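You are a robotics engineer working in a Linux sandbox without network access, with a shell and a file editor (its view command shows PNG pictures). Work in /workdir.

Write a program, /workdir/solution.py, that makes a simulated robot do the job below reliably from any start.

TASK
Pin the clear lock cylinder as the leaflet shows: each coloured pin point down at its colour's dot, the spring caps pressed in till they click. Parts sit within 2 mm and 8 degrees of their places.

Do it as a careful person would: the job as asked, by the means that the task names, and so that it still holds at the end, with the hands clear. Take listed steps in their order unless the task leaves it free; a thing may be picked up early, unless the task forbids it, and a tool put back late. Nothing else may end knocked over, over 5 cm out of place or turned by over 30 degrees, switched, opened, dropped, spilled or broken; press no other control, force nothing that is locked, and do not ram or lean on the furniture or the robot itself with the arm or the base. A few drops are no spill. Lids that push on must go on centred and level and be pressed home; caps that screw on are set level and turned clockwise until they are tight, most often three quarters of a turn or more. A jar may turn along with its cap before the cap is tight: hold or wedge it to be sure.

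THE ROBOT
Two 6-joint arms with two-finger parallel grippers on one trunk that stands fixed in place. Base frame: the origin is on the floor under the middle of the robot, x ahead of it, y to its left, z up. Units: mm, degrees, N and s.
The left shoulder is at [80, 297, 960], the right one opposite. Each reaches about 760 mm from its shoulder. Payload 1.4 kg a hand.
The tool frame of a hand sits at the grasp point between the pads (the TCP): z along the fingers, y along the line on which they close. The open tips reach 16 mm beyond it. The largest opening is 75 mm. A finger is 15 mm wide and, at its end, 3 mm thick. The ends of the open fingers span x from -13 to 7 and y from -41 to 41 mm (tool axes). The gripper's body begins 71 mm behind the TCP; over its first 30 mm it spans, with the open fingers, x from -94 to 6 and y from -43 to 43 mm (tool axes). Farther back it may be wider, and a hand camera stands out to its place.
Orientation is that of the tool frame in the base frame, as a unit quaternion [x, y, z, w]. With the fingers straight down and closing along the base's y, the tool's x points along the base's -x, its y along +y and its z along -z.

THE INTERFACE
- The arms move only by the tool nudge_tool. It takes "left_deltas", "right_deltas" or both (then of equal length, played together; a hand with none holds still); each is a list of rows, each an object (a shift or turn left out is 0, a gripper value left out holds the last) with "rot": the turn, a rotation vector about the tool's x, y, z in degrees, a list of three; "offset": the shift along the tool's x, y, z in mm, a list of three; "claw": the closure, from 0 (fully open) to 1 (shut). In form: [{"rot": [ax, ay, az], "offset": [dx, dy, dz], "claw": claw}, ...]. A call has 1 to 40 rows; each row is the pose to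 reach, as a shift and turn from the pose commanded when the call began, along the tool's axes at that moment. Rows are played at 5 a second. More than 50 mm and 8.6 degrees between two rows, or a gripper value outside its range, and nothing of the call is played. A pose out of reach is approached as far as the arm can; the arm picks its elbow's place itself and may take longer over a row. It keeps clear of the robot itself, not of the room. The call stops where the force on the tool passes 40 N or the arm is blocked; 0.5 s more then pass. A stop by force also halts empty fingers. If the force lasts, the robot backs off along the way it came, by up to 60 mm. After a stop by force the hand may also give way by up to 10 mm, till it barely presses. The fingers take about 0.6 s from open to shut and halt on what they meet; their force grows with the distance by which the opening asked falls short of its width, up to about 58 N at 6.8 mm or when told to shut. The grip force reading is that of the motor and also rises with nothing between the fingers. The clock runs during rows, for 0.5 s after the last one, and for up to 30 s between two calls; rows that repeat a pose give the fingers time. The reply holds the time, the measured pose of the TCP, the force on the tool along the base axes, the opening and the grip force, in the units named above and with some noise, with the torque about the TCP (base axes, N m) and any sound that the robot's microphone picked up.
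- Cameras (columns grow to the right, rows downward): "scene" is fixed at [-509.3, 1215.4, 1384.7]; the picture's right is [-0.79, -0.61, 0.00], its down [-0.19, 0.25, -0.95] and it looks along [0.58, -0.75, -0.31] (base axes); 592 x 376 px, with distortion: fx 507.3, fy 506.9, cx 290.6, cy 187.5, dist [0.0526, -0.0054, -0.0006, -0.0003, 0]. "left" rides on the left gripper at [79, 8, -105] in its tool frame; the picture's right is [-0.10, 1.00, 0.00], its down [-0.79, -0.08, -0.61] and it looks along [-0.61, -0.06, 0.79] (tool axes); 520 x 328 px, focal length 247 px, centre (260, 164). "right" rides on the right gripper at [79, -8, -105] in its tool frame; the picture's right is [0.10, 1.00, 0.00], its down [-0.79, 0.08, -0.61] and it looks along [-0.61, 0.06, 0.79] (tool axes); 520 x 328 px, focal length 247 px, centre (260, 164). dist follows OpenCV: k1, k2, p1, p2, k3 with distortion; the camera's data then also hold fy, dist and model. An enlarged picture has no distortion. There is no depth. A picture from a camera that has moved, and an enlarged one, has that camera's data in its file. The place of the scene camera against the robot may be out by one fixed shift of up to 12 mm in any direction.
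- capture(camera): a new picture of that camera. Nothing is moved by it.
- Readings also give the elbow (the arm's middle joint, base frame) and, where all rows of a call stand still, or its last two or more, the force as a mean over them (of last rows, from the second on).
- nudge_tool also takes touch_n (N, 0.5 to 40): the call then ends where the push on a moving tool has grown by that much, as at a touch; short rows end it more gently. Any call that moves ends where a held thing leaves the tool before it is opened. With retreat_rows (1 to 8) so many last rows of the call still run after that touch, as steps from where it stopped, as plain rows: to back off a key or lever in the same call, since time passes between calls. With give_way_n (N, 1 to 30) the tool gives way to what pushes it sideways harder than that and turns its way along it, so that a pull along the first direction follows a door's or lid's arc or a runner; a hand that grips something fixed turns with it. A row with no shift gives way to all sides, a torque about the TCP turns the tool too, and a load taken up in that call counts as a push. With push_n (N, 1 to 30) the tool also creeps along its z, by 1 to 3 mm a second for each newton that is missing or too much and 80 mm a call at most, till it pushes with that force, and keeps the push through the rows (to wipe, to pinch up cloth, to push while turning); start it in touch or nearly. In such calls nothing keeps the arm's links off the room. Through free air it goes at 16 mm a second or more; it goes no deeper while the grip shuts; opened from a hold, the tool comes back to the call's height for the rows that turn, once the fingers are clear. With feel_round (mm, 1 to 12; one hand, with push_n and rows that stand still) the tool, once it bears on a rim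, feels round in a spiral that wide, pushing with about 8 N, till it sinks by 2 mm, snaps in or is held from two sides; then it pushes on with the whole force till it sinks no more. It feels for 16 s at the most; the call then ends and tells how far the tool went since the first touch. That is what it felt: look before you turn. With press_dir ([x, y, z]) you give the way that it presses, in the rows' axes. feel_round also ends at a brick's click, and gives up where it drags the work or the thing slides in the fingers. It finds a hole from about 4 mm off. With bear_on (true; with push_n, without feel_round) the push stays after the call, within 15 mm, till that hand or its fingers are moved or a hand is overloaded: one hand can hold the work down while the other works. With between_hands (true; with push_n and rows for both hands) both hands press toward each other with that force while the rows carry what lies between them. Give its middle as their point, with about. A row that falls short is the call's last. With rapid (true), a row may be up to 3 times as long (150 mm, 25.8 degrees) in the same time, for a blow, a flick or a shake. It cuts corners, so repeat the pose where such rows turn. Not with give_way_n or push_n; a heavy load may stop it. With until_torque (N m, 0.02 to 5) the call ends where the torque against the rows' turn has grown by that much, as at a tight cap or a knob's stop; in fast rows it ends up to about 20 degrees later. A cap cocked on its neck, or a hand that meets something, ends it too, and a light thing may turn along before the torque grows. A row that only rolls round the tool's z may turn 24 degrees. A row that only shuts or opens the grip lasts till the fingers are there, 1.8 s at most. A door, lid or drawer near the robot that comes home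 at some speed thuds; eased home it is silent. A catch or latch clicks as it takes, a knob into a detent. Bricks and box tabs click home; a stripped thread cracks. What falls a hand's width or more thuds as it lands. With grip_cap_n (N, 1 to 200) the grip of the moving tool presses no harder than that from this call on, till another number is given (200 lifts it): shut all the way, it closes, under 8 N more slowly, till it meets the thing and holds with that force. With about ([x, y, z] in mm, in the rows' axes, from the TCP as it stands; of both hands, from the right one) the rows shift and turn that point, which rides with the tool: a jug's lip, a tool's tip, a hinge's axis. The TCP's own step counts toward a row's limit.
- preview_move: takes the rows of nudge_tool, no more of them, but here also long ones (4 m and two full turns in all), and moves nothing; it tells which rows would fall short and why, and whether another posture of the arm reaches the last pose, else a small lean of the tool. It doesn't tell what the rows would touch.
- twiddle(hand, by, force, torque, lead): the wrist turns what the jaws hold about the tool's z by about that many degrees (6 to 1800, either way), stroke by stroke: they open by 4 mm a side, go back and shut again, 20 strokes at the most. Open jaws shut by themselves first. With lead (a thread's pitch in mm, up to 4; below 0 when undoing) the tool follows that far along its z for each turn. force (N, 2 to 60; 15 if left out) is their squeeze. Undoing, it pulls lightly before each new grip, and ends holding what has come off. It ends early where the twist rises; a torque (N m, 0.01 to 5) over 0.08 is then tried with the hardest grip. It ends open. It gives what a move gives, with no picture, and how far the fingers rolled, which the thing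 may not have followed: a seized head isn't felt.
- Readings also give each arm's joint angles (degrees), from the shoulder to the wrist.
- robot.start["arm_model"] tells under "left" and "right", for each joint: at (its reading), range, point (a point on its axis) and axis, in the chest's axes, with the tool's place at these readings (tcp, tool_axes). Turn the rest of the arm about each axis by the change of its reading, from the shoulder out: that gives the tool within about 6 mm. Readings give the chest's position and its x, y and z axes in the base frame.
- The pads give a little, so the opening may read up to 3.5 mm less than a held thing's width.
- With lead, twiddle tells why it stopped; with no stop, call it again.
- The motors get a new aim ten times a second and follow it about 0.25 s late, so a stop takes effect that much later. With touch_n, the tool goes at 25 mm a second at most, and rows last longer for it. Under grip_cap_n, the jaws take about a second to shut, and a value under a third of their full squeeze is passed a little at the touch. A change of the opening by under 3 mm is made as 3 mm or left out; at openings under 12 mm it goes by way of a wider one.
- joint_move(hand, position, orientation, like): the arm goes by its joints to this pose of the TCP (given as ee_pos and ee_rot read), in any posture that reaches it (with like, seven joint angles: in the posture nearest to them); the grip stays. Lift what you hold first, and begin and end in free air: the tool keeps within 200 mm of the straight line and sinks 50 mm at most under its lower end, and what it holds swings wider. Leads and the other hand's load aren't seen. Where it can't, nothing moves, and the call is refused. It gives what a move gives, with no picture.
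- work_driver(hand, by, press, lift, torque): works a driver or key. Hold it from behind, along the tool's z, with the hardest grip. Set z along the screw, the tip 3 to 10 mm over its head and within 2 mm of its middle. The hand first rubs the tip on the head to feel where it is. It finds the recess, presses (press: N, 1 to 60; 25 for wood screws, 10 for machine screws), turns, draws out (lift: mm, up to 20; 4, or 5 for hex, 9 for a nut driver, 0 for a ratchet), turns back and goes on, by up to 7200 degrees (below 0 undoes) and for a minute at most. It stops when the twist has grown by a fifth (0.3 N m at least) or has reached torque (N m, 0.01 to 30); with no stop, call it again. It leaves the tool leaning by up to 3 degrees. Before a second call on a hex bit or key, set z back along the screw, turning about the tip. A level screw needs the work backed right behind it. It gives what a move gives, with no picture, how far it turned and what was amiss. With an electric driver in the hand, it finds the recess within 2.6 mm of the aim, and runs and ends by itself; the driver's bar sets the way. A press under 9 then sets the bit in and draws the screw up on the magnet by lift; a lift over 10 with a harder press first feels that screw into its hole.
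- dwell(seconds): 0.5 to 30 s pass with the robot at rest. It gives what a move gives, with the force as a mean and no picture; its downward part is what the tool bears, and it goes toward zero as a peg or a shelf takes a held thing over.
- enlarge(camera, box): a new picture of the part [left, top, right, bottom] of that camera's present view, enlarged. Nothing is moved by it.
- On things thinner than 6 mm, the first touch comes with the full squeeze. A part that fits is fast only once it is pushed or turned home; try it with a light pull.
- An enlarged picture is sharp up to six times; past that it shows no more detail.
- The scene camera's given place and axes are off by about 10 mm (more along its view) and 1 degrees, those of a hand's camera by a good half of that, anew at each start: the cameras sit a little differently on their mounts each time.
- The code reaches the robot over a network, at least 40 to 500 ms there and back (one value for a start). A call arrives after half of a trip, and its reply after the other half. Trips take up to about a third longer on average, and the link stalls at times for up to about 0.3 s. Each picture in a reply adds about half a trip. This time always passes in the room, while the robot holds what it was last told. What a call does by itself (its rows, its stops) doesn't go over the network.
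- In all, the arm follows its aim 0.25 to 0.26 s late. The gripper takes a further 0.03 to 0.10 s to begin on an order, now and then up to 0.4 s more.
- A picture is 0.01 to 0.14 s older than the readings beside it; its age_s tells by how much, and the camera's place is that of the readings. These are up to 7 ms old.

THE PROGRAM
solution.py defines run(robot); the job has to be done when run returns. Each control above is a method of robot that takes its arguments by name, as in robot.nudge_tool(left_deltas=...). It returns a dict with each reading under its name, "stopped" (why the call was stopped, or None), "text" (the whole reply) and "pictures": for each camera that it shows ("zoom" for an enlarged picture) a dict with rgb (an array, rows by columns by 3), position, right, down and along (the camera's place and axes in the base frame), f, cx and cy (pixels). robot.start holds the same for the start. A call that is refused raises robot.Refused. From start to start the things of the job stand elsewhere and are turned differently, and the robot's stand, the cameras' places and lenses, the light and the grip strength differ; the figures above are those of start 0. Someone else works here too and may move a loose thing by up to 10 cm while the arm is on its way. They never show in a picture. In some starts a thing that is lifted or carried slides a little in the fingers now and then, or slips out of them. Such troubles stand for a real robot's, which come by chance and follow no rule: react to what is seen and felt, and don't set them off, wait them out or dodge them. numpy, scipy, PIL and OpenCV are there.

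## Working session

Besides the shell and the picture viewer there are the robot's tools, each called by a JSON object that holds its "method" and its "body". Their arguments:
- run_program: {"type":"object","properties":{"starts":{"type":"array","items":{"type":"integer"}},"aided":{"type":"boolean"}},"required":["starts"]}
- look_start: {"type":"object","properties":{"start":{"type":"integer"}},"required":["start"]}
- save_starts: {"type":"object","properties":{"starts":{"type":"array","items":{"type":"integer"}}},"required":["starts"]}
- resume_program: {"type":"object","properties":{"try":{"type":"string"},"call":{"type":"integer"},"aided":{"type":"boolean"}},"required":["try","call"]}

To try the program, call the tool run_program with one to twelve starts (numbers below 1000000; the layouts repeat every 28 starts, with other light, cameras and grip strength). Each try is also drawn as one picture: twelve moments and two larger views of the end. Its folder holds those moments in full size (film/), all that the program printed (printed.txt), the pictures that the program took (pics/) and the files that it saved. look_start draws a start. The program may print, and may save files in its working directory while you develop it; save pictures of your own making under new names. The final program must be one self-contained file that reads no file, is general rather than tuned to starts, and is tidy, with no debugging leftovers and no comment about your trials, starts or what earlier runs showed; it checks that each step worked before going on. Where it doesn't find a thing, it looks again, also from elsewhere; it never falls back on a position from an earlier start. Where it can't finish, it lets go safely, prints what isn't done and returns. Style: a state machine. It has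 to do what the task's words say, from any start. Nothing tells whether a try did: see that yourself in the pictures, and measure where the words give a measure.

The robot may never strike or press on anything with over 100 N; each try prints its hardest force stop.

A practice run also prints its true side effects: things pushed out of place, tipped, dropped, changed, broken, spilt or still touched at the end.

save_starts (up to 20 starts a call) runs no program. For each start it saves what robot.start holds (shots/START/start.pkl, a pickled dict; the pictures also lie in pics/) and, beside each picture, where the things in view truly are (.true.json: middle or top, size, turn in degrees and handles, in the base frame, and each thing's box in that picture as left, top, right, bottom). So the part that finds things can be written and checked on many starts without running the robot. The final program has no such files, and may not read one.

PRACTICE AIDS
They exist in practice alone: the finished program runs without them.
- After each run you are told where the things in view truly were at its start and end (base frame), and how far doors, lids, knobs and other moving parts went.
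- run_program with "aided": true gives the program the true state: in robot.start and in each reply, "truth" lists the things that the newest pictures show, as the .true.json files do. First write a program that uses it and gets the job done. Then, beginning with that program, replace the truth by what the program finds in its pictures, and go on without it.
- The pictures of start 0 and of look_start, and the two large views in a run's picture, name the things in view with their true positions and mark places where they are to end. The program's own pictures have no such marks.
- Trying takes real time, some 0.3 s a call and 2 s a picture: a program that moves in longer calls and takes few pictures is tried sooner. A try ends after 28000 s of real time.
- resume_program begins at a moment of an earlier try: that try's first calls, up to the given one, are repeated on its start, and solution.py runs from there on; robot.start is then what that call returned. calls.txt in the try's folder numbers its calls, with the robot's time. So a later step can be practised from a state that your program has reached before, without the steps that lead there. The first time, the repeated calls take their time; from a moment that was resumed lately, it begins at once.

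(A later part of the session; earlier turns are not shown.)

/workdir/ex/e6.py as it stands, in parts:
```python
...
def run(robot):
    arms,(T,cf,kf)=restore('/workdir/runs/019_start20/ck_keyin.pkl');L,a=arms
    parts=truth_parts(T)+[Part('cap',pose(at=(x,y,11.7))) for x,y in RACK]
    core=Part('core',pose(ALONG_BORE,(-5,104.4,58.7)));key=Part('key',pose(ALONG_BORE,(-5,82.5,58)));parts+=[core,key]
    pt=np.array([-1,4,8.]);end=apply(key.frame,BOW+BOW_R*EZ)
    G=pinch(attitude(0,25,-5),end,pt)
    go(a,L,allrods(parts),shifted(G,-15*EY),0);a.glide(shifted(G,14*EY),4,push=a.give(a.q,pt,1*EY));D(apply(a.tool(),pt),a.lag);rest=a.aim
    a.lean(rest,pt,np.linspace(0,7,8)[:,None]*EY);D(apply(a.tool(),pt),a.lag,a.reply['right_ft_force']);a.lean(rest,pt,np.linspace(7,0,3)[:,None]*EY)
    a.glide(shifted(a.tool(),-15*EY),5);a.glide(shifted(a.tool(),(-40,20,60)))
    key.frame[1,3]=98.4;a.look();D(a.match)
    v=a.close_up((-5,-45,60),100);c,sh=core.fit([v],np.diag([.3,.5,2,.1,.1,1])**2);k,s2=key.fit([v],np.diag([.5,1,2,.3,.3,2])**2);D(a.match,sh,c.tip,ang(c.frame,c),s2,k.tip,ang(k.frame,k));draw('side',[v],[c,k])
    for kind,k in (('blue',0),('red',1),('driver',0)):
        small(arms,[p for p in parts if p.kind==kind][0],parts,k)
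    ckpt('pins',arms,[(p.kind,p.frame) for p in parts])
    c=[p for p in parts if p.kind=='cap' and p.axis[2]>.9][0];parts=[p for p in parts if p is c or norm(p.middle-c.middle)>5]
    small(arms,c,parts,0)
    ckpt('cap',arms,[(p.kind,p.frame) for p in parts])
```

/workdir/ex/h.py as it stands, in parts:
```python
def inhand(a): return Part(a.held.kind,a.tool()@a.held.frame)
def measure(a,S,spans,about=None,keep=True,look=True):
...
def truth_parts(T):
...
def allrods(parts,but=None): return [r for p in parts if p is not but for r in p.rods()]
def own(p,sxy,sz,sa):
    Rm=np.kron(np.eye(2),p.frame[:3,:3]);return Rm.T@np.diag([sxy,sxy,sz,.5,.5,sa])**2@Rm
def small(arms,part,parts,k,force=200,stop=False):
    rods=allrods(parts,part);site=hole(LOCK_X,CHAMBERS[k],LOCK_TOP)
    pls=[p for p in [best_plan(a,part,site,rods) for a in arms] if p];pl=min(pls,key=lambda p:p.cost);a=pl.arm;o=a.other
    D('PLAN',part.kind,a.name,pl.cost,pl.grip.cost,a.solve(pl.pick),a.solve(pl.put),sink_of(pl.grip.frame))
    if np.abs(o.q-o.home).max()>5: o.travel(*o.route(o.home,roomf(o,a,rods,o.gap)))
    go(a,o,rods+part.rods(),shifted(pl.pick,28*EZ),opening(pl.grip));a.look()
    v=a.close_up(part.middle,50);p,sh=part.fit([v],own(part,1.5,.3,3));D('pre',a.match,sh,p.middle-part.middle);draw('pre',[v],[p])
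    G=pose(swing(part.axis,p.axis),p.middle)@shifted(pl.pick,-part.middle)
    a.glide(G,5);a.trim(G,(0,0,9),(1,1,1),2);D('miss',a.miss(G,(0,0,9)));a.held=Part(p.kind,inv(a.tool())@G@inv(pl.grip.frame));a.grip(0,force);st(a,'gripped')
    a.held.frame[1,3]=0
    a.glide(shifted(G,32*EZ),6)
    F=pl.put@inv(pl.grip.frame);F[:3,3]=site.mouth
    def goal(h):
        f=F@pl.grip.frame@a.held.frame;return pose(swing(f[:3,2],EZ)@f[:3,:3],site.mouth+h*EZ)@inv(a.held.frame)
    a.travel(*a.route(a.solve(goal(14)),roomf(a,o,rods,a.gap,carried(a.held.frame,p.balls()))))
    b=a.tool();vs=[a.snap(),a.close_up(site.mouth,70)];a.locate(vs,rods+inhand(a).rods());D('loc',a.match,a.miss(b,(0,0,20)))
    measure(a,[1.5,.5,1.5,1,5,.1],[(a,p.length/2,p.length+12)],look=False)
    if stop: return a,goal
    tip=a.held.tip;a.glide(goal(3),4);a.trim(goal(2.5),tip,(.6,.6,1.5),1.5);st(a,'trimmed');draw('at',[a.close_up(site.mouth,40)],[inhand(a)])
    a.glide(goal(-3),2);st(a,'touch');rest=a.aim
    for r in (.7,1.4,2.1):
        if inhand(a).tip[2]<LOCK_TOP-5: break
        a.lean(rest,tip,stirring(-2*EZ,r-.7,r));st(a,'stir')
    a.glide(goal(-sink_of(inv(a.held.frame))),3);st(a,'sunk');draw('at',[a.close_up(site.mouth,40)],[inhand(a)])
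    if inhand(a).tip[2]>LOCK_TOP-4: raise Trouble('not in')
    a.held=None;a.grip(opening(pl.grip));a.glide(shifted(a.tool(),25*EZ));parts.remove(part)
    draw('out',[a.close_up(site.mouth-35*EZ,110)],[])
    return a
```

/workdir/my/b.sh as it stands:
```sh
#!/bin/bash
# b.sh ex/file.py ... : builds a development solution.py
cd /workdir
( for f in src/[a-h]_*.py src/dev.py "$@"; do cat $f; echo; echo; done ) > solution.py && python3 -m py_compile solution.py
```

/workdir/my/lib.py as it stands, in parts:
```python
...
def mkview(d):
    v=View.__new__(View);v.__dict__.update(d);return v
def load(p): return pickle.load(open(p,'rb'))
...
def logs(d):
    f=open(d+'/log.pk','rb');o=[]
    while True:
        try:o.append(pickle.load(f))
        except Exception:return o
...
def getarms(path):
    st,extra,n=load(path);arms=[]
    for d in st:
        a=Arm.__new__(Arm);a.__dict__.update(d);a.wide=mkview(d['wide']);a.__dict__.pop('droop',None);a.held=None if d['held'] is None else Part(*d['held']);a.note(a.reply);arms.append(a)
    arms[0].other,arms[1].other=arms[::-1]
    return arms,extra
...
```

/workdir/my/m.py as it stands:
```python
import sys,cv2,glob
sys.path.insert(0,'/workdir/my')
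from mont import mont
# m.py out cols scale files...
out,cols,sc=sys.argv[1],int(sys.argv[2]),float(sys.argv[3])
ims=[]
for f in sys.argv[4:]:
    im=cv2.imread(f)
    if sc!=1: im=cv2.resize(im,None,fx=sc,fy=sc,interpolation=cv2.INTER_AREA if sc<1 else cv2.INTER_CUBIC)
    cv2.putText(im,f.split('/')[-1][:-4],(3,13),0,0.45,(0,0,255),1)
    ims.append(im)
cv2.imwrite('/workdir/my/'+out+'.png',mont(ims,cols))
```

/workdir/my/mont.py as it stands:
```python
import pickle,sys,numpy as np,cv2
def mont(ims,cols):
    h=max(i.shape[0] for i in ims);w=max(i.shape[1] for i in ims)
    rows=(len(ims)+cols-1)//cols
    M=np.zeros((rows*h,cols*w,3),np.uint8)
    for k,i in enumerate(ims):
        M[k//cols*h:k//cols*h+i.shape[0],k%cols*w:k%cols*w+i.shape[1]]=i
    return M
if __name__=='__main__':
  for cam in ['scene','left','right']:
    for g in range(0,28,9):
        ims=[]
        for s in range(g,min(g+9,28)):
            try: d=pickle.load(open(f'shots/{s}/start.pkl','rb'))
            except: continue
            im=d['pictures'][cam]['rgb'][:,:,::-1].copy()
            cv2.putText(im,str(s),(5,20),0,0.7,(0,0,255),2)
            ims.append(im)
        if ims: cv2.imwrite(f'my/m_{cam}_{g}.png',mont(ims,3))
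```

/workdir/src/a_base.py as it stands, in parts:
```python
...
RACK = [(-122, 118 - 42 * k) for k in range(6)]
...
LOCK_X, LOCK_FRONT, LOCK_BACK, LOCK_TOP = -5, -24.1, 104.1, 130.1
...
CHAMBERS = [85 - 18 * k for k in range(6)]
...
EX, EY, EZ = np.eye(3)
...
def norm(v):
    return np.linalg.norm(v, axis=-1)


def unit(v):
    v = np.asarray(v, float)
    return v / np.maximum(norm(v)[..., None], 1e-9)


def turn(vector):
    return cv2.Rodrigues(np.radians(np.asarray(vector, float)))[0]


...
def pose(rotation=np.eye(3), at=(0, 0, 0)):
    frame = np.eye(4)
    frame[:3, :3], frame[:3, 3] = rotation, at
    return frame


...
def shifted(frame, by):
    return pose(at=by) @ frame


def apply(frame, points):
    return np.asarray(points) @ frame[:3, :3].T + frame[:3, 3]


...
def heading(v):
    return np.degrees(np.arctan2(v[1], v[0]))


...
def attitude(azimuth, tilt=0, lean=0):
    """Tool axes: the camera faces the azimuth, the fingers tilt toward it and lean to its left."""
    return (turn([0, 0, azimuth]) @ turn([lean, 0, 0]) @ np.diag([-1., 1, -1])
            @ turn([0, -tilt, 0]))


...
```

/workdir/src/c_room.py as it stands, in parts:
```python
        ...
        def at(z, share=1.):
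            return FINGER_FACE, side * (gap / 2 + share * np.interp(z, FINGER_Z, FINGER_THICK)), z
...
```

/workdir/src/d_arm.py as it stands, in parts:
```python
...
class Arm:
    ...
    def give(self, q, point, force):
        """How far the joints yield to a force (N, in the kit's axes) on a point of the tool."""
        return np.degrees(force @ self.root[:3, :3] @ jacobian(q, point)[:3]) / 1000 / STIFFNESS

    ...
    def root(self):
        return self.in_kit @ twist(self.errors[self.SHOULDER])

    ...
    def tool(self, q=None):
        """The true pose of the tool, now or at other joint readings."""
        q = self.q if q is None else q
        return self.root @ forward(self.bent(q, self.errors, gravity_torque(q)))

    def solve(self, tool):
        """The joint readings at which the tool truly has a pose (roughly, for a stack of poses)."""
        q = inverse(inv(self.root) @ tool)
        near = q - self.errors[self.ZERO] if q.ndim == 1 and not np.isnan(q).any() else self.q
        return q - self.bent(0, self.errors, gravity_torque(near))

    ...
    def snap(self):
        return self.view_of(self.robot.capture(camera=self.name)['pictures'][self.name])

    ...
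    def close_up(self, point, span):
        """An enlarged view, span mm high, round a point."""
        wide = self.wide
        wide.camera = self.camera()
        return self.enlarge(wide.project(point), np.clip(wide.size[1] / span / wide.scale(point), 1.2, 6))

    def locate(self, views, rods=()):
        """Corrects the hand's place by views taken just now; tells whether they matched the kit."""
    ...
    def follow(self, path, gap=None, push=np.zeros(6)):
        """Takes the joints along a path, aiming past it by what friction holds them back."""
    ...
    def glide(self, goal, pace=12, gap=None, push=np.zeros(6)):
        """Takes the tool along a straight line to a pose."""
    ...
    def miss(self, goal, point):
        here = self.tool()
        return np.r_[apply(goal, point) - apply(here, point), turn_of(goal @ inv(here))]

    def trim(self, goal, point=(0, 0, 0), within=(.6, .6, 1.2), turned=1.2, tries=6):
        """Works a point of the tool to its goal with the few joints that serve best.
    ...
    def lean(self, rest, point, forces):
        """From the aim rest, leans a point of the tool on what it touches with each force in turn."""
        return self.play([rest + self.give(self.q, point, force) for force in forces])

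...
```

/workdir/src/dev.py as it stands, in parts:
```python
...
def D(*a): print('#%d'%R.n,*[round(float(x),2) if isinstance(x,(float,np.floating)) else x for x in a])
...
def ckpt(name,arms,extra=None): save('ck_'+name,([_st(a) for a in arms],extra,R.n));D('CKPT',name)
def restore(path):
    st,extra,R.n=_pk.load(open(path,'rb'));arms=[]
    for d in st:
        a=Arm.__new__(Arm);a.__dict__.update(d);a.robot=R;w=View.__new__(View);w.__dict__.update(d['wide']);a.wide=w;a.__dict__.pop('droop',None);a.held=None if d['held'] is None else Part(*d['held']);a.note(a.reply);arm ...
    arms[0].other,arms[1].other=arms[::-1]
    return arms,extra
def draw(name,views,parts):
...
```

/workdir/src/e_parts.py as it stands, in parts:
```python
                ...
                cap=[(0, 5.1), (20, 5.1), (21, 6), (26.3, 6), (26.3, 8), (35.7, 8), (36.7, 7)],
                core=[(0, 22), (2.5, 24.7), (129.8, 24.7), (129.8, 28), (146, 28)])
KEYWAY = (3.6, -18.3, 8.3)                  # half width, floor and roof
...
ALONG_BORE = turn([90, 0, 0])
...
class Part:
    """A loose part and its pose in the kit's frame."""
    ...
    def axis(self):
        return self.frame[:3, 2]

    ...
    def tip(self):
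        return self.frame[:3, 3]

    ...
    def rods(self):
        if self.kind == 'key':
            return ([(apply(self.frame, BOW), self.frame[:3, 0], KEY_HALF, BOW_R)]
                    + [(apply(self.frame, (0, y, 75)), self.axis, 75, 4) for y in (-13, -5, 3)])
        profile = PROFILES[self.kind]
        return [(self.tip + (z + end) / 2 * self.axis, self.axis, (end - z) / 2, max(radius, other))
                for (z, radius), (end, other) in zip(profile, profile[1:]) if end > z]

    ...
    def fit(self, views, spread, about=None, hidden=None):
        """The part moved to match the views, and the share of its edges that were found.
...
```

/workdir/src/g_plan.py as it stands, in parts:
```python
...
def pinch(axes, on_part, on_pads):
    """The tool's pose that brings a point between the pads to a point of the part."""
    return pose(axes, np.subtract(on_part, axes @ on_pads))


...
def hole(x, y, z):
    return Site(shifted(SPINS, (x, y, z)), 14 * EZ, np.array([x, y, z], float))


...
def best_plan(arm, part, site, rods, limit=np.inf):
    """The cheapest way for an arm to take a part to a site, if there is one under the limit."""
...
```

View /workdir/my/a.png

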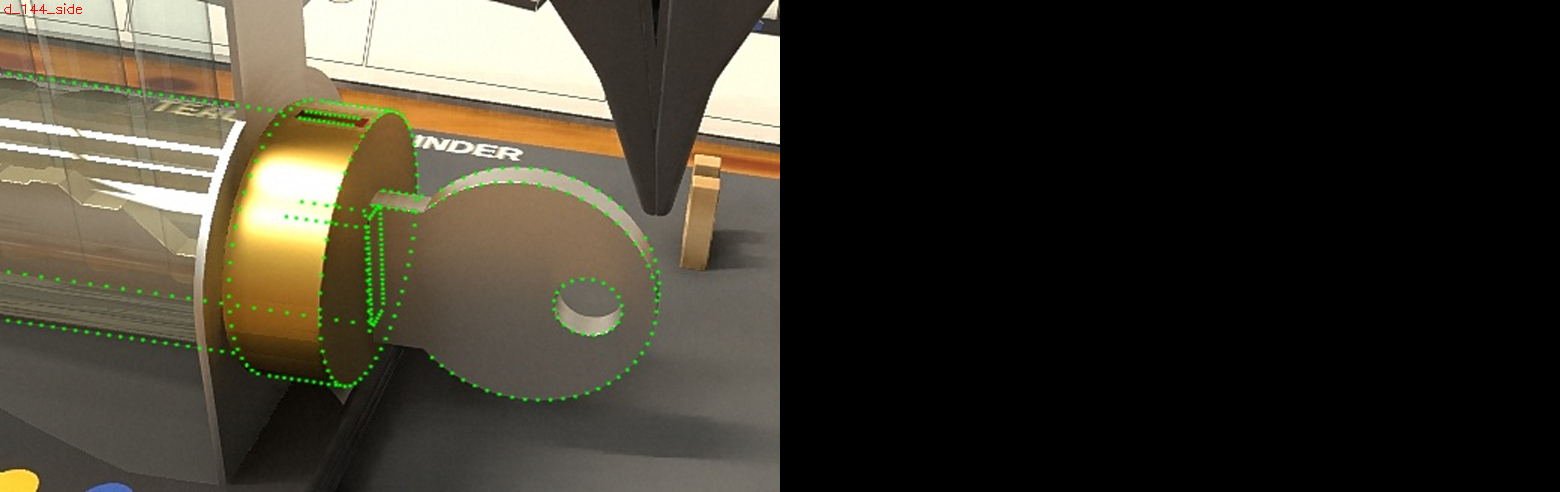

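```bash
cd /workdir && sed -i 's/(129.8, 24.7), (129.8, 28)/(128, 24.7), (128, 28)/' src/e_parts.py && cat > ex/e8.py <<'E'
def spiral(a,G,r0,r1,push,n=12):
    s=np.linspace(0,1,n+1)[1:];an=2*np.pi*s;r=r0+(r1-r0)*s
    return a.follow([a.solve(shifted(G,(x*np.cos(t),x*np.sin(t),0))) for x,t in zip(r,an)],push=a.give(a.q,a.held.tip,push))
@dev
def run(robot):
    arms,(T,cf,kf)=restore('/workdir/runs/019_start20/ck_keyin.pkl');L,a=arms
    parts=truth_parts(T)+[Part('cap',pose(at=(x,y,11.7))) for x,y in RACK]
    core=Part('core',pose(ALONG_BORE,(-5,104.4,58.7)));key=Part('key',pose(ALONG_BORE,(-5,82.5,58)));parts+=[core,key]
    a,goal=small(arms,[p for p in parts if p.kind=='driver'][0],parts,0,stop=True);tip=a.held.tip
    ckpt('drv',arms,goal(0))
    rng=np.random.default_rng(0);M=np.array([LOCK_X,CHAMBERS[0],LOCK_TOP])
    def e(): return (inhand(a).tip-M).round(1)
    for off in [(0,0),(0,0),(1.5,0),(-1.5,0),(0,1.5),(0,-1.5),(2.5,-1.5),(-2.5,1.5),(1.5,2.5),(-1.5,-2.5)]:
      for S in 'AB':
        g=lambda h:shifted(goal(h),(*off,0));n=R.n
        a.glide(g(6),4);a.trim(g(3),tip,(.8,.8,2),1.5,3);o=[S,off,R.n-n,e()]
        a.glide(g(-2.5),2);o.append(e())
        for k in range(3):
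            if e()[2]<-3.6: break
            if S=='A': spiral(a,g(-2),1.5*k+.5,1.5*k+2,-1*EZ)
            else:
                rad=unit((M-a.root[:3,3])*(1,1,0));tan=np.cross(EZ,rad);s=np.linspace(0,1,13)[:,None];rr=(k+.3+s)/3.3
                a.lean(a.solve(g(-1)),tip,-3.5*EZ+rr*(5*rad*np.cos(2*np.pi*s)+2.5*tan*np.sin(2*np.pi*s)))
            o.append(e())
        D(*o)
        a.glide(shifted(a.tool(),3*EZ),4)
    a.glide(goal(14),4);vs=[a.snap(),a.close_up(M,70)];b=a.tool();a.locate(vs,inhand(a).rods());D('loc',a.match,a.miss(b,(0,0,20)))
    measure(a,[1.5,.5,1.5,1,5,.1],[(a,10,32)],look=False)
E
my/b.sh ex/cal.py ex/h.py ex/e8.py
```

```text
(no output)
```

{"method": "resume_program", "body": {"try": "019_start20", "call": 136}}

```text
start 20: the program ran to its end; ended at 570 s after 157 calls; force stops 0; side effects: cyl driver0 is still touched; picture: runs/022_start20/film.png
truly, at the start (base frame, mm): cylinder core middle [495.0, -304.0, 780.0], turned -90.0 degrees; giant key middle [682.0, -281.0, 780.0], turned -90.0 degrees; green key pin middle [442.0, 73.0, 763.0], turned 161.0 degrees; driver pin middle [578.0, 166.0, 761.0], turned -173.0 degrees; purple key pin middle [540.0, 85.0, 768.0], turned -90.0 degrees; driver pin middle [591.0, 135.0, 757.0], turned -92.0 degrees; orange key pin middle [538.0, 287.0, 754.0], turned 27.0 degrees; driver pin middle [593.0, 100.0, 761.0], turned 133.0 degrees; red key pin middle [476.0, 271.0, 750.0], turned 102.0 degrees; driver pin middle [632.0, 161.0, 761.0], turned 92.0 degrees; yellow key pin middle [444.0, 135.0, 762.0], turned -165.0 degrees; driver pin middle [683.0, 140.0, 761.0], turned -90.0 degrees; blue key pin middle [540.0, 140.0, 766.0], turned -90.0 degrees;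 driver pin middle [673.0, 112.0, 761.0], turned -103.0 degrees; spring cap middle [431.0, 3.0, 747.0], turned 160.0 degrees; spring cap middle [478.0, -24.0, 771.0], turned -90.0 degrees
truly, at the end (base frame, mm): cylinder core middle [595.0, -69.0, 798.0], turned -90.0 degrees; giant key middle [595.0, -117.0, 793.0], turned -90.0 degrees; green key pin middle [442.0, 73.0, 763.0], turned 161.0 degrees; driver pin middle [594.0, -16.0, 891.0], turned 168.0 degrees; purple key pin middle [540.0, 85.0, 768.0], turned -90.0 degrees; driver pin middle [591.0, 135.0, 757.0], turned -92.0 degrees; orange key pin middle [538.0, 287.0, 754.0], turned 27.0 degrees; driver pin middle [593.0, 100.0, 761.0], turned 133.0 degrees; red key pin middle [476.0, 271.0, 750.0], turned 102.0 degrees; driver pin middle [632.0, 161.0, 761.0], turned 92.0 degrees; yellow key pin middle [444.0, 135.0, 762.0], turned -165.0 degrees; driver pin middle [683.0, 140.0, 761.0], turned -90.0 degrees; blue key pin middle [540.0, 140.0, 766.0], turned -90.0 degrees; driver pin middle [673.0, 112.0, 761.0], turned -103.0 degrees; spring cap middle [431.0, 3.0, 747.0], turned 160.0 degrees; spring cap middle [478.0, -24.0, 771.0], turned -90.0 degrees
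```

```bash
cd /workdir && cat runs/022_start20/out.txt
```

```text
#136 PLAN driver left 9.95 1.8 [-13.85  43.81 107.61 -22.33  -3.94   6.39] [-31.21  47.14  70.96  10.64   1.62   1.53] 7.55
#140 pre 0.79 0.83 [-0.23  0.1   0.31]
#147 miss [-1.43 -0.19  1.25  0.16  0.17 -0.14]
#148 gripped tip [-22.42 265.87  11.26] [0.09 0.  ] lag [-0.15  0.44 -0.12 -0.26  0.2  -0.38] [-0.6, -0.2, 0.1] 10.5
#152 loc 0.87 [-0.65  0.11 -0.02 -0.01  0.1  -0.03]
#153 measure driver 0.87 0.96 shift [ 0.03 -0.21 -0.05] [-0.08 -0.07  0.  ] tip [ -6.03  85.24 142.71] [ 0.09 -0.08]
#153 CKPT drv
#156 A (0, 0) 2 [-0.6  0.5  1.1] [-1.1  1.  -7. ]
#160 B (0, 0) 2 [-0.6  0.2  2.8] [-1.1  1.2 -5. ]
#166 A (0, 0) 4 [-0.1  0.1  3.4] [-1.3  0.8 -4.7]
#173 B (0, 0) 4 [-1.   0.5  1.2] [-1.4 -0.6 -1.6] [-1.3 -0.  -7.9]
#180 A (1.5, 0) 2 [ 1.5 -0.1  3.8] [ 3.7 -1.7 -0.4] [ 4.6 -1.5  0.9] [ 4.8 -1.2  0.9] [ 7.1 -1.   0.6]
#188 B (1.5, 0) 3 [1.2 0.3 2.3] [ 1.8  0.2 -1.3] [ 3.2 -0.7 -1.3] [ 2.8 -0.6 -1.2] [ 4.  -3.2 -0.1]
#193 A (-1.5, 0) 3 [-2.3  0.4  2.5] [-1.3  0.3 -3.8]
#200 B (-1.5, 0) 4 [-1.8  0.3  1.9] [-1.8  0.1 -2. ] [-1.6  0.2 -4.6]
#207 A (0, 1.5) 4 [-0.4  2.4  2. ] [-0.3  1.2 -2.4] [-0.3  1.3 -4. ]
#214 B (0, 1.5) 4 [-0.9  1.9  1. ] [ 0.1  1.8 -1.9] [-1.2  1.5 -7.2]
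#221 A (0, -1.5) 4 [-1.3 -0.7  0.8] [-0.7 -0.2 -2.6] [-0.5  0.2 -6.1]
#228 B (0, -1.5) 4 [-1.7 -0.8 -0.4] [-0.7 -1.7 -2.4] [-2.  -0.4 -8. ]
#235 A (2.5, -1.5) 2 [ 2.9 -1.2  3.4] [ 2.9 -2.  -0.7] [ 4.9 -2.   0.4] [ 7.1 -1.9  0.5] [ 6.9 -1.4  0.6]
#243 B (2.5, -1.5) 3 [ 2.3 -1.5  1.6] [ 2.7 -2.2 -1. ] [ 2.4 -2.8 -1.2] [ 2.1 -2.6 -0.8] [ 3.2 -4.3 -1.5]
#249 A (-2.5, 1.5) 3 [-2.9  1.9  1.9] [-3.   1.1 -1.5] [-1.2  0.9 -6.3]
#255 B (-2.5, 1.5) 2 [-2.1  0.9  1.8] [-1.8  1.4 -3.1] [-1.3  1.4 -3.2] [-1.1  1.6 -4.8]
#261 A (1.5, 2.5) 3 [1.5 3.  1.6] [ 0.4  1.3 -2.2] [-0.1  1.4 -5.9]
#270 B (1.5, 2.5) 4 [1.4 2.8 2.2] [ 1.2  2.4 -2.2] [ 1.2  2.3 -2.2] [ 2.   1.5 -2.3] [ 1.4  0.1 -2. ]
#279 A (-1.5, -2.5) 4 [-1.8 -2.5  2.6] [-2.  -3.  -0.8] [ 0.1 -4.3 -0.3] [ 1.9 -4.5 -0.1] [-0.2 -0.9 -5.8]
#288 B (-1.5, -2.5) 4 [-2.9 -1.9  0.5] [-1.8 -2.5 -2. ] [-2.5 -2.4 -1.6] [-1.7 -3.2 -1.8] [ 0.9 -5.4 -1.5]
#292 loc 0.89 [-0.37  0.59 -0.31  0.07  0.09 -0.01]
#293 measure driver 0.89 0.91 shift [-0.05 -0.01  0.85] [-0.16  0.53  0.  ] tip [ -6.8   83.91 140.54] [ 0.59 -0.36]
calls 293 real 356 cpu 4
```

```bash
cd /workdir && python3 - <<'E'
s=open('ex/h.py').read()
a=s.index("    tip=a.held.tip;a.glide(goal(3),4)");b=s.index("    a.glide(goal(-sink_of")
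s=s[:a]+'''    tip=a.held.tip;M=site.mouth;rad=unit((M-a.root[:3,3])*(1,1,0));tan=np.cross(EZ,rad)
    def e(): return (np.array([rad,tan,EZ])@(inhand(a).tip-M)).round(1)
    for off in (-1,-2.5,.5,-4):
        g=lambda h:shifted(goal(h),off*rad)
        a.glide(g(4),4);a.trim(g(3),tip,(.8,.8,2),1.5,3);ol=[off,e()]
        a.glide(g(-3),2);ol.append(e())
        for k in range(2):
            if e()[2]<-5: break
            s=np.linspace(0,1,13)[:,None];rr=(k+.3+s)/3.3
            a.lean(a.solve(g(-1)),tip,-3.5*EZ+rr*(5*rad*np.cos(2*np.pi*s)+2.5*tan*np.sin(2*np.pi*s)));ol.append(e())
        D(*ol)
        if e()[2]<-3.6: break
        draw('at',[a.close_up(site.mouth,40)],[inhand(a)])
        a.glide(shifted(a.tool(),3*EZ),4)
'''+s[b:].replace("a.glide(goal(-sink_of","a.glide(g(-sink_of")
s=s.replace("p,sh=part.fit([v],own(part,1.5,.3,3))","p,sh=part.fit([v],own(part,1.5,.3,3))")
s+='''def press(a,k,rods):
    pt=np.array([3,0,15.5]);best=None
    for tilt in range(-10,50,5):
        M=np.array([LOCK_X,CHAMBERS[k],LOCK_TOP+10]);G=pinch(attitude(heading(M-a.root[:3,3]),tilt),M,pt)
        if a.solve(G)[2]>38: break
    D('tilt',tilt,a.solve(G))
    v=a.close_up(M,60);a.locate([v]);c=Part('cap',pose(at=(LOCK_X,CHAMBERS[k],LOCK_TOP-20)));c,sh=c.fit([v],np.diag([.3,.3,4,1,1,.1])**2);D('cap',sh,c.tip);draw('cap',[v],[c])
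    G=shifted(G,(c.tip[2]+c.length-M[2])*EZ)
    a.glide(shifted(G,15*EZ),gap=0);a.glide(shifted(G,4*EZ),4);a.trim(shifted(G,3*EZ),pt,(1,1,2),2);a.glide(shifted(G,-1*EZ),2)
    f0=0
    for f in (3,6,10,14,18,22,26,30):
        a.lean(a.solve(G),pt,-np.linspace(f0,f,4)[1:,None]*EZ);f0=f;D(f,apply(a.tool(),pt)-M,a.lag,a.reply[a.name+'_ft_force'])
        if 'click' in a.reply['text']: print(a.reply['text'],a.reply.keys());break
    draw('pressed',[a.close_up(M,50)],[])
    a.lean(a.q,pt,-np.linspace(f,0,6)[:,None]*EZ);a.glide(shifted(G,25*EZ))
    v=a.close_up(M,60);a.locate([v]);c,sh=c.fit([v],np.diag([.3,.3,4,1,1,.1])**2);D('cap',sh,c.tip);draw('cap',[v],[c]);return c
'''
open('ex/h.py','w').write(s)
s=open('ex/e6.py').read()
s=s[:s.index("    for kind,k in")]+'''    for kind,k in (('green',0),('driver',0)):
        small(arms,[p for p in parts if p.kind==kind][0],parts,k)
    c=[p for p in parts if p.kind=='cap' and p.axis[2]>.9][0];parts=[p for p in parts if p is c or norm(p.middle-c.middle)>5]
    a=small(arms,c,parts,0)
    ckpt('cap',arms,[(p.kind,p.frame) for p in parts])
    parts.append(press(a,0,[]))
    small(arms,[p for p in parts if p.kind=='purple'][0],parts,1)
    ckpt('ly',arms,[(p.kind,p.frame) for p in parts])
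    small(arms,[p for p in parts if p.kind=='driver' and p.axis[2]<.5][0],parts,1)
    ckpt('ly2',arms,[(p.kind,p.frame) for p in parts])
    a=small(arms,[p for p in parts if p.kind=='cap' and p.axis[2]<.5][0],parts,1)
    parts.append(press(a,1,[]))
'''
open('ex/e6.py','w').write(s)
E
cat > my/t.py <<'E'
exec(open('/workdir/my/lib.py').read());exec(open('/workdir/ex/cal.py').read());exec(open('/workdir/ex/h.py').read())
arms,(T,cf)=getarms('/workdir/runs/017_start20/ck_key.pkl');L,a=arms
parts=truth_parts(T)
print([t for t in T if t['tilt']>10])
for p in parts:
    t=time.time();pls=[best_plan(a,p,hole(LOCK_X,CHAMBERS[1],LOCK_TOP),allrods(parts,p)) for a in arms]
    print(p.kind,p.middle,p.axis,[pl and round(pl.cost,1) for pl in pls],round(time.time()-t,1))
E
python3 my/t.py;my/b.sh ex/cal.py ex/h.py ex/e6.py
```

```text
[{'name': 'driver pin', 'centre': [591.0, 135.0, 757.0], 'size': [12.0, 12.0, 20.0], 'yaw': -92.0, 'tilt': 90, 'foot_top_z': [749.0, 764.0], 'at': array([ -9., 235.,  17.])}, {'name': 'spring cap', 'centre': [431.0, 3.0, 747.0], 'size': [16.0, 16.0, 37.0], 'yaw': 160.0, 'tilt': 84, 'foot_top_z': [735.0, 759.0], 'at': array([-169.,  103.,    7.])}]
green [-158.   173.    23.5] [0. 0. 1.] [np.float64(6.9), np.float64(6.8)] 0.7
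driver [-22. 266.  21.] [0. 0. 1.] [np.float64(10.0), None] 1.2
purple [-60. 185.  28.] [0. 0. 1.] [np.float64(0.8), np.float64(0.6)] 0.2
driver [ -9. 235.  17.] [ 1.   -0.03  0.  ] [None, None] 0.1
orange [-62. 387.  14.] [0. 0. 1.] [np.float64(3.6), None] 0.3
driver [ -7. 200.  21.] [0. 0. 1.] [np.float64(10.0), np.float64(12.5)] 1.3
red [-124.   371.     9.5] [0. 0. 1.] [np.float64(11.0), np.float64(24.8)] 0.5
driver [ 32. 261.  21.] [0. 0. 1.] [np.float64(12.3), None] 1.2
yellow [-156.  235.   22.] [0. 0. 1.] [np.float64(7.9), np.float64(7.7)] 0.6
driver [ 83. 240.  21.] [0. 0. 1.] [np.float64(12.3), None] 0.9
blue [-60.  240.   26.5] [0. 0. 1.] [np.float64(1.4), np.float64(1.4)] 0.2
driver [ 73. 212.  21.] [0. 0. 1.] [np.float64(10.3), None] 1.1
cap [-169.  103.    7.] [-0.34 -0.93  0.1 ] [np.float64(21.1), None] 0.5
cap [-122.   76.   31.] [0. 0. 1.] [np.float64(6.9), np.float64(6.6)] 0.5
```

```bash
cd /workdir && sed -i "s/p.kind=='driver' and p.axis\[2\]<.5/p.kind=='driver' and p.axis[2]>.5/" ex/e6.py && cat > my/t.py <<'E'
exec(open('/workdir/my/lib.py').read());exec(open('/workdir/ex/cal.py').read());exec(open('/workdir/ex/h.py').read())
Z=load('/workdir/runs/012_start20/Z.pkl');v=mkview(Z[7][1])
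for s in(1,-1):
    p=Part.at('cap',(-169,103,7),(-.34*s,-.93*s,.1));print(s,p.fit([v],own(p,1.5,.3,3))[1])
E
python3 my/t.py;my/b.sh ex/cal.py ex/h.py ex/e6.py
```

```text
1 0.26406064026429277
-1 0.2880254835538645
```

```bash
cd /workdir && cat > my/t.py <<'E'
exec(open('/workdir/my/lib.py').read());exec(open('/workdir/ex/cal.py').read());exec(open('/workdir/ex/h.py').read())
Z=load('/workdir/runs/012_start20/Z.pkl');v=mkview(Z[7][1])
for h in range(0,360,20):
    p=Part.at('cap',(-169,103,7),turn([0,0,h])@(1,0,.1));q,s=p.fit([v],own(p,1.5,.3,8));print(h,round(s,2),q.middle,q.axis) if s>.4 else 0
E
python3 my/t.py
```

```text
280 0.46 [-169.05  104.02    6.9 ] [ 0.02 -1.    0.09]
```

```bash
cd /workdir && sed -i "s/^    core=Part('core',pose(ALONG_BORE,(-5,104.4/    parts=[Part.at('cap',(-169,103.5,7),(0,-1,.1)) if p.kind=='cap' and p.axis[2]<.5 else p for p in parts]\n&/" ex/e6.py; my/b.sh ex/cal.py ex/h.py ex/e6.py
```

```text
(no output)
```

{"method": "resume_program", "body": {"try": "019_start20", "call": 136}}

```text
start 20: the program ran to its end; ended at 508 s after 142 calls; force stops 0; side effects: none; picture: runs/023_start20/film.png
truly, at the start (base frame, mm): cylinder core middle [495.0, -304.0, 780.0], turned -90.0 degrees; giant key middle [682.0, -281.0, 780.0], turned -90.0 degrees; green key pin middle [442.0, 73.0, 763.0], turned 161.0 degrees; driver pin middle [578.0, 166.0, 761.0], turned -173.0 degrees; purple key pin middle [540.0, 85.0, 768.0], turned -90.0 degrees; driver pin middle [591.0, 135.0, 757.0], turned -92.0 degrees; orange key pin middle [538.0, 287.0, 754.0], turned 27.0 degrees; driver pin middle [593.0, 100.0, 761.0], turned 133.0 degrees; red key pin middle [476.0, 271.0, 750.0], turned 102.0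 degrees; driver pin middle [632.0, 161.0, 761.0], turned 92.0 degrees; yellow key pin middle [444.0, 135.0, 762.0], turned -165.0 degrees; driver pin middle [683.0, 140.0, 761.0], turned -90.0 degrees; blue key pin middle [540.0, 140.0, 766.0], turned -90.0 degrees; driver pin middle [673.0, 112.0, 761.0], turned -103.0 degrees; spring cap middle [431.0, 3.0, 747.0], turned 160.0 degrees; spring cap middle [478.0, -24.0, 771.0], turned -90.0 degrees
truly, at the end (base frame, mm): cylinder core middle [595.0, -69.0, 798.0], turned -90.0 degrees; giant key middle [595.0, -101.0, 793.0], turned -90.0 degrees; green key pin middle [595.0, -15.0, 810.0], turned 154.0 degrees; purple key pin middle [595.0, -33.0, 806.0], turned -130.0 degrees; driver pin middle [591.0, 135.0, 757.0], turned -92.0 degrees; orange key pin middle [538.0, 287.0, 754.0], turned 27.0 degrees; driver pin middle [595.0, -32.0, 833.0], turned 101.0 degrees; red key pin middle [476.0, 271.0, 750.0], turned 102.0 degrees; driver pin middle [632.0, 161.0, 761.0], turned 92.0 degrees; yellow key pin middle [444.0, 135.0, 762.0], turned -165.0 degrees; driver pin middle [683.0, 140.0, 761.0], turned -90.0 degrees; blue key pin middle [540.0, 140.0, 766.0], turned -90.0 degrees; driver pin middle [673.0, 112.0, 761.0], turned -103.0 degrees; spring cap middle [431.0, 3.0, 747.0], turned 160.0 degrees; spring cap middle [595.0, -15.0, 863.0], turned -92.0 degrees; spring cap middle [478.0, -66.0, 771.0], turned -90.0 degrees
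CRASH       ~~~^^^^^^^^^^^^^^^^^^^^^^^^^
ValueError: min() iterable argument is empty
```

```bash
cd /workdir && tail -n +5 runs/023_start20/out.txt; python3 my/m.py a 6 .5 runs/023_start20/d_*.jpg
```

```text
#144 PLAN green right 6.75 0.6 [46.06 44.5  96.14 -2.   -3.4   2.9 ] [28.38 51.39 57.12 30.18  1.33 -3.16] 10.34
#147 pre 0.78 0.8 [ 0.67  0.13 -0.04]
#150 miss [ 0.33  0.56  0.78  0.7  -0.11  0.18]
#151 gripped tip [-155.62  172.93   11.86] [-0.25 -0.06] lag [-0.12  0.55 -0.1  -0.6  -0.13 -0.18] [-1.7, -1.0, -0.8] 10.5
#155 loc 0.92 [-0.03 -0.56  0.77 -0.02 -0.04 -0.03]
#156 measure green 0.92 0.65 shift [-0.97  0.32 -0.45] [-0.49  0.41  0.  ] tip [ -5.5   85.83 144.02] [0.33 0.65]
#162 -1 [-1.3  0.2  2.2] [-1.6 -0.1 -5. ] [-2.7  0.2 -8.9]
#163 sunk tip [ -5.84  83.38 118.38] [0.05 0.18] lag [-0.07 -1.17  0.17 -0.34 -0.18 -0.46] [2.8, 2.2, 0.0] 10.5
#167 PLAN driver left 9.95 1.8 [-13.85  43.81 107.61 -22.33  -3.94   6.39] [-31.21  47.14  70.96  10.64   1.62   1.53] 7.55
#171 pre 0.79 0.84 [-0.24  0.14  0.3 ]
#177 miss [-0.97  0.3   0.17  0.22  0.56 -0.06]
#178 gripped tip [-22.48 266.43  11.09] [ 0.14 -0.08] lag [-0.03  0.52  0.13  0.51 -0.09  0.3 ] [-1.9, -0.4, 1.2] 10.5
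#182 loc 0.89 [-0.53  0.27 -0.21  0.06  0.06 -0.02]
#183 measure driver 0.89 0.98 shift [ 0.27 -0.15  0.43] [ 0.07 -0.22  0.  ] tip [ -5.46  85.6  143.75] [-0.05  0.06]
#187 -1 [-1.3  0.4  1.9] [-1.  -0.2 -4.7] [-1.3 -0.1 -8.2]
#188 sunk tip [ -6.09  85.64 122.71] [ 0.12 -0.16] lag [ 0.12 -1.21  0.59 -0.71 -0.62 -0.05] [2.1, -0.9, -0.3] 10.5
#192 PLAN cap right 6.63 5.8 [ 34.66  36.44 106.39  -3.87  -2.8    1.94] [28.01 50.77 55.2  32.76  1.41 -3.22] 14.0
#196 pre 0.85 0.84 [ 0.09 -0.02 -0.26]
#199 miss [-0.49 -0.29 -0.5   0.66 -0.48 -0.13]
#200 gripped tip [-121.7    75.78   12.49] [-0.16  0.18] lag [ 0.13  0.43 -0.29  0.26 -0.25 -0.27] [-1.2, -1.6, 0.0] 14.3
#204 loc 0.92 [ 0.08 -0.34  1.38  0.01 -0.12 -0.1 ]
#205 measure cap 0.92 0.56 shift [-1.46  0.57  0.15] [ 0.02  0.16 -0.  ] tip [ -7.32  84.24 142.42] [0.68 0.4 ]
#211 -1 [-0.1 -0.2  3.8] [-1.6 -0.1 -2.7] [ -4.2  -0.8 -10.1]
#212 sunk tip [ -7.66  83.8  114.13] [ 0.51 -0.04] lag [ 0.19 -1.14  0.18 -0.59  0.26  0.11] [4.0, 1.5, -0.6] 14.3
#216 CKPT cap
#216 tilt 35 [28.31 57.9  41.31 44.56  0.31 -1.94]
#217 cap 0.82 [ -5.09  84.89 105.54]
#222 3 [0.4  2.31 2.68] [ 0.12  1.28  0.73  1.94 -0.1   0.01] [-5.4, -2.0, 0.2]
#223 6 [1.02 2.46 3.08] [-0.17  2.36  1.77  3.57  0.06  0.05] [1.4, 0.5, 4.4]
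#224 10 [1.04 2.92 3.29] [-0.08  4.05  2.7   5.89 -0.07 -0.05] [1.2, 0.1, 7.9]
#225 heard: snap
#225 14 [0.91 3.43 2.19] [-0.07  5.54  3.91  8.   -0.11  0.01] [0.6, 0.5, 12.5]
#226 18 [0.35 3.17 0.86] [-0.09  7.28  4.58 10.26 -0.1   0.04] [0.9, 0.9, 18.3]
#227 22 [0.23 3.26 0.28] [-0.02  9.12  5.13 12.68 -0.14  0.09] [-1.6, 0.0, 20.8]
#228 26 [ 0.57  3.52 -0.18] [-0.07 11.04  5.54 15.25 -0.14  0.07] [1.3, -0.1, 25.4]
#229 30 [ 0.56  4.1  -4.19] [-0.01 11.97  7.09 17.03 -0.18  0.15] [-2.2, -1.6, 26.4]
#233 cap 0.78 [ -5.15  84.89 104.45]
#233 PLAN purple left 2.78 1.8 [-23.42  40.22 110.21 -21.31  -4.27   6.53] [-27.21  54.23  55.22  24.18 -23.88  24.77] 14.0
#237 pre 0.79 0.99 [ 0.24 -0.23  0.13]
#241 miss [-0.31  0.18  0.95  0.33  0.2  -0.14]
#242 gripped tip [-59.64 184.96  10.94] [-0.16 -0.09] lag [-0.05  0.44  0.16 -0.61  0.03 -0.41] [-0.3, -0.5, 0.1] 10.5
#246 loc 0.87 [ 0.43  0.15  3.05 -0.16 -0.26  0.01]
#247 measure purple 0.87 0.84 shift [ 0.26 -0.25 -0.33] [ 0.03  4.02 -0.  ] tip [ -6.66  66.63 144.88] [ 1.99 -3.59]
#253 -1 [-1.2  0.2  1.7] [-2.  -0.6 -4.2] [-1.4 -0.2 -4.5] [-0.9 -0.4 -4.8]
#254 sunk tip [ -5.67  66.67 115.05] [-0.04  0.14] lag [ 0.25  0.95  0.51 -0.33 -0.19 -0.51] [0.2, -1.3, 1.1] 10.5
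#258 CKPT ly
#258 PLAN driver left 12.75 4.2 [-19.12  48.74  96.45 -15.87  -7.5    9.37] [-25.69  59.82  45.23  33.03 -31.73  34.41] 9.55
#261 pre 0.8 0.6 [-0.06 -0.05  0.14]
#263 miss [-0.07 -0.15  0.33  0.3  -0.07  0.3 ]
#264 gripped tip [ -6.89 200.01  11.24] [-0.08 -0.03] lag [-0.15  0.58 -0.52 -0.04 -0.41  0.2 ] [-2.5, 0.4, 0.3] 10.2
#268 loc 0.84 [ 0.35  0.39  0.73  0.01 -0.06  0.08]
#269 measure driver 0.84 0.98 shift [-0.19 -0.22  0.44] [-0.65 -0.06 -0.  ] tip [ -7.85  68.49 141.61] [ 1.4  -0.23]
#273 -1 [-1.5 -0.2  1.9] [-1.4  0.7 -7.9]
#274 sunk tip [ -5.87  66.77 122.62] [0.17 0.03] lag [-0.22 -1.56  1.27 -1.15 -0.34 -0.25] [3.0, -1.2, 0.0] 10.2
#278 CKPT ly2
Traceback (most recent call last):
  File "solution.py", line 1291, in run
    try: main(R)
         ~~~~^^^
  File "solution.py", line 1488, in run
    a=small(arms,[p for p in parts if p.kind=='cap' and p.axis[2]<.5][0],parts,1)
  File "solution.py", line 1412, in small
    pls=[p for p in [best_plan(a,part,site,rods) for a in arms] if p];pl=min(pls,key=lambda p:p.cost);a=pl.arm;o=a.other
                                                                         ~~~^^^^^^^^^^^^^^^^^^^^^^^^^
ValueError: min() iterable argument is empty
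calls 278 real 225 cpu 11
```

```bash
cd /workdir && ls runs/023_start20/d_*; python3 my/m.py a 4 .75 runs/023_start20/d_{166,196,205,213,217,230,233,247}*.jpg; cat > my/t.py <<'E'
exec(open('/workdir/my/lib.py').read())
r=logs('runs/023_start20')[225-136][2];print(r.keys());print([l for l in r['text'].split('\n') if 'left' not in l and 'right' not in l],r.get('heard'))
E
python3 my/t.py
```

```text
runs/023_start20/d_144_side.jpg
runs/023_start20/d_147_pre.jpg
runs/023_start20/d_156_green.jpg
runs/023_start20/d_164_at.jpg
runs/023_start20/d_167_out.jpg
runs/023_start20/d_171_pre.jpg
runs/023_start20/d_183_driver.jpg
runs/023_start20/d_189_at.jpg
runs/023_start20/d_192_out.jpg
runs/023_start20/d_196_pre.jpg
runs/023_start20/d_205_cap.jpg
runs/023_start20/d_213_at.jpg
runs/023_start20/d_216_out.jpg
runs/023_start20/d_217_cap.jpg
runs/023_start20/d_230_pressed.jpg
runs/023_start20/d_233_cap.jpg
runs/023_start20/d_237_pre.jpg
runs/023_start20/d_247_purple.jpg
runs/023_start20/d_255_at.jpg
runs/023_start20/d_258_out.jpg
runs/023_start20/d_261_pre.jpg
runs/023_start20/d_269_driver.jpg
runs/023_start20/d_275_at.jpg
runs/023_start20/d_278_out.jpg
dict_keys(['stopped', 'text', 'time', 'left_ee_pos', 'left_ee_rot', 'left_ft_force', 'left_ft_torque', 'left_finger_gap', 'left_grasp_force', 'left_joint angles', 'left_elbow', 'right_ee_pos', 'right_ee_rot', 'right_ft_force', 'right_ft_torque', 'right_finger_gap', 'right_grasp_force', 'right_joint angles', 'right_elbow', "right joints allow a turn about the tool's z of", 'chest position', 'chest axes', 'heard', 'pictures'])
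['time: 413.7', 'chest position: [-0.1, 0.0, 959.9]', 'chest axes: [[1.0, 0.0, 0.0002], [0.0, 1.0, 0.0], [-0.0002, 0.0, 1.0]]', 'heard: snap'] snap[ WARN:0@0.011] global loadsave.cpp:275 findDecoder imread_('runs/023_start20/d_166*.jpg'): can't open/read file: check file path/integrity
Traceback (most recent call last):
  File "/workdir/my/m.py", line 9, in <module>
    if sc!=1: im=cv2.resize(im,None,fx=sc,fy=sc,interpolation=cv2.INTER_AREA if sc<1 else cv2.INTER_CUBIC)
                 ~~~~~~~~~~^^^^^^^^^^^^^^^^^^^^^^^^^^^^^^^^^^^^^^^^^^^^^^^^^^^^^^^^^^^^^^^^^^^^^^^^^^^^^^^
cv2.error: OpenCV(4.12.0) /io/opencv/modules/imgproc/src/resize.cpp:4208: error: (-215:Assertion failed) !ssize.empty() in function 'resize'
```

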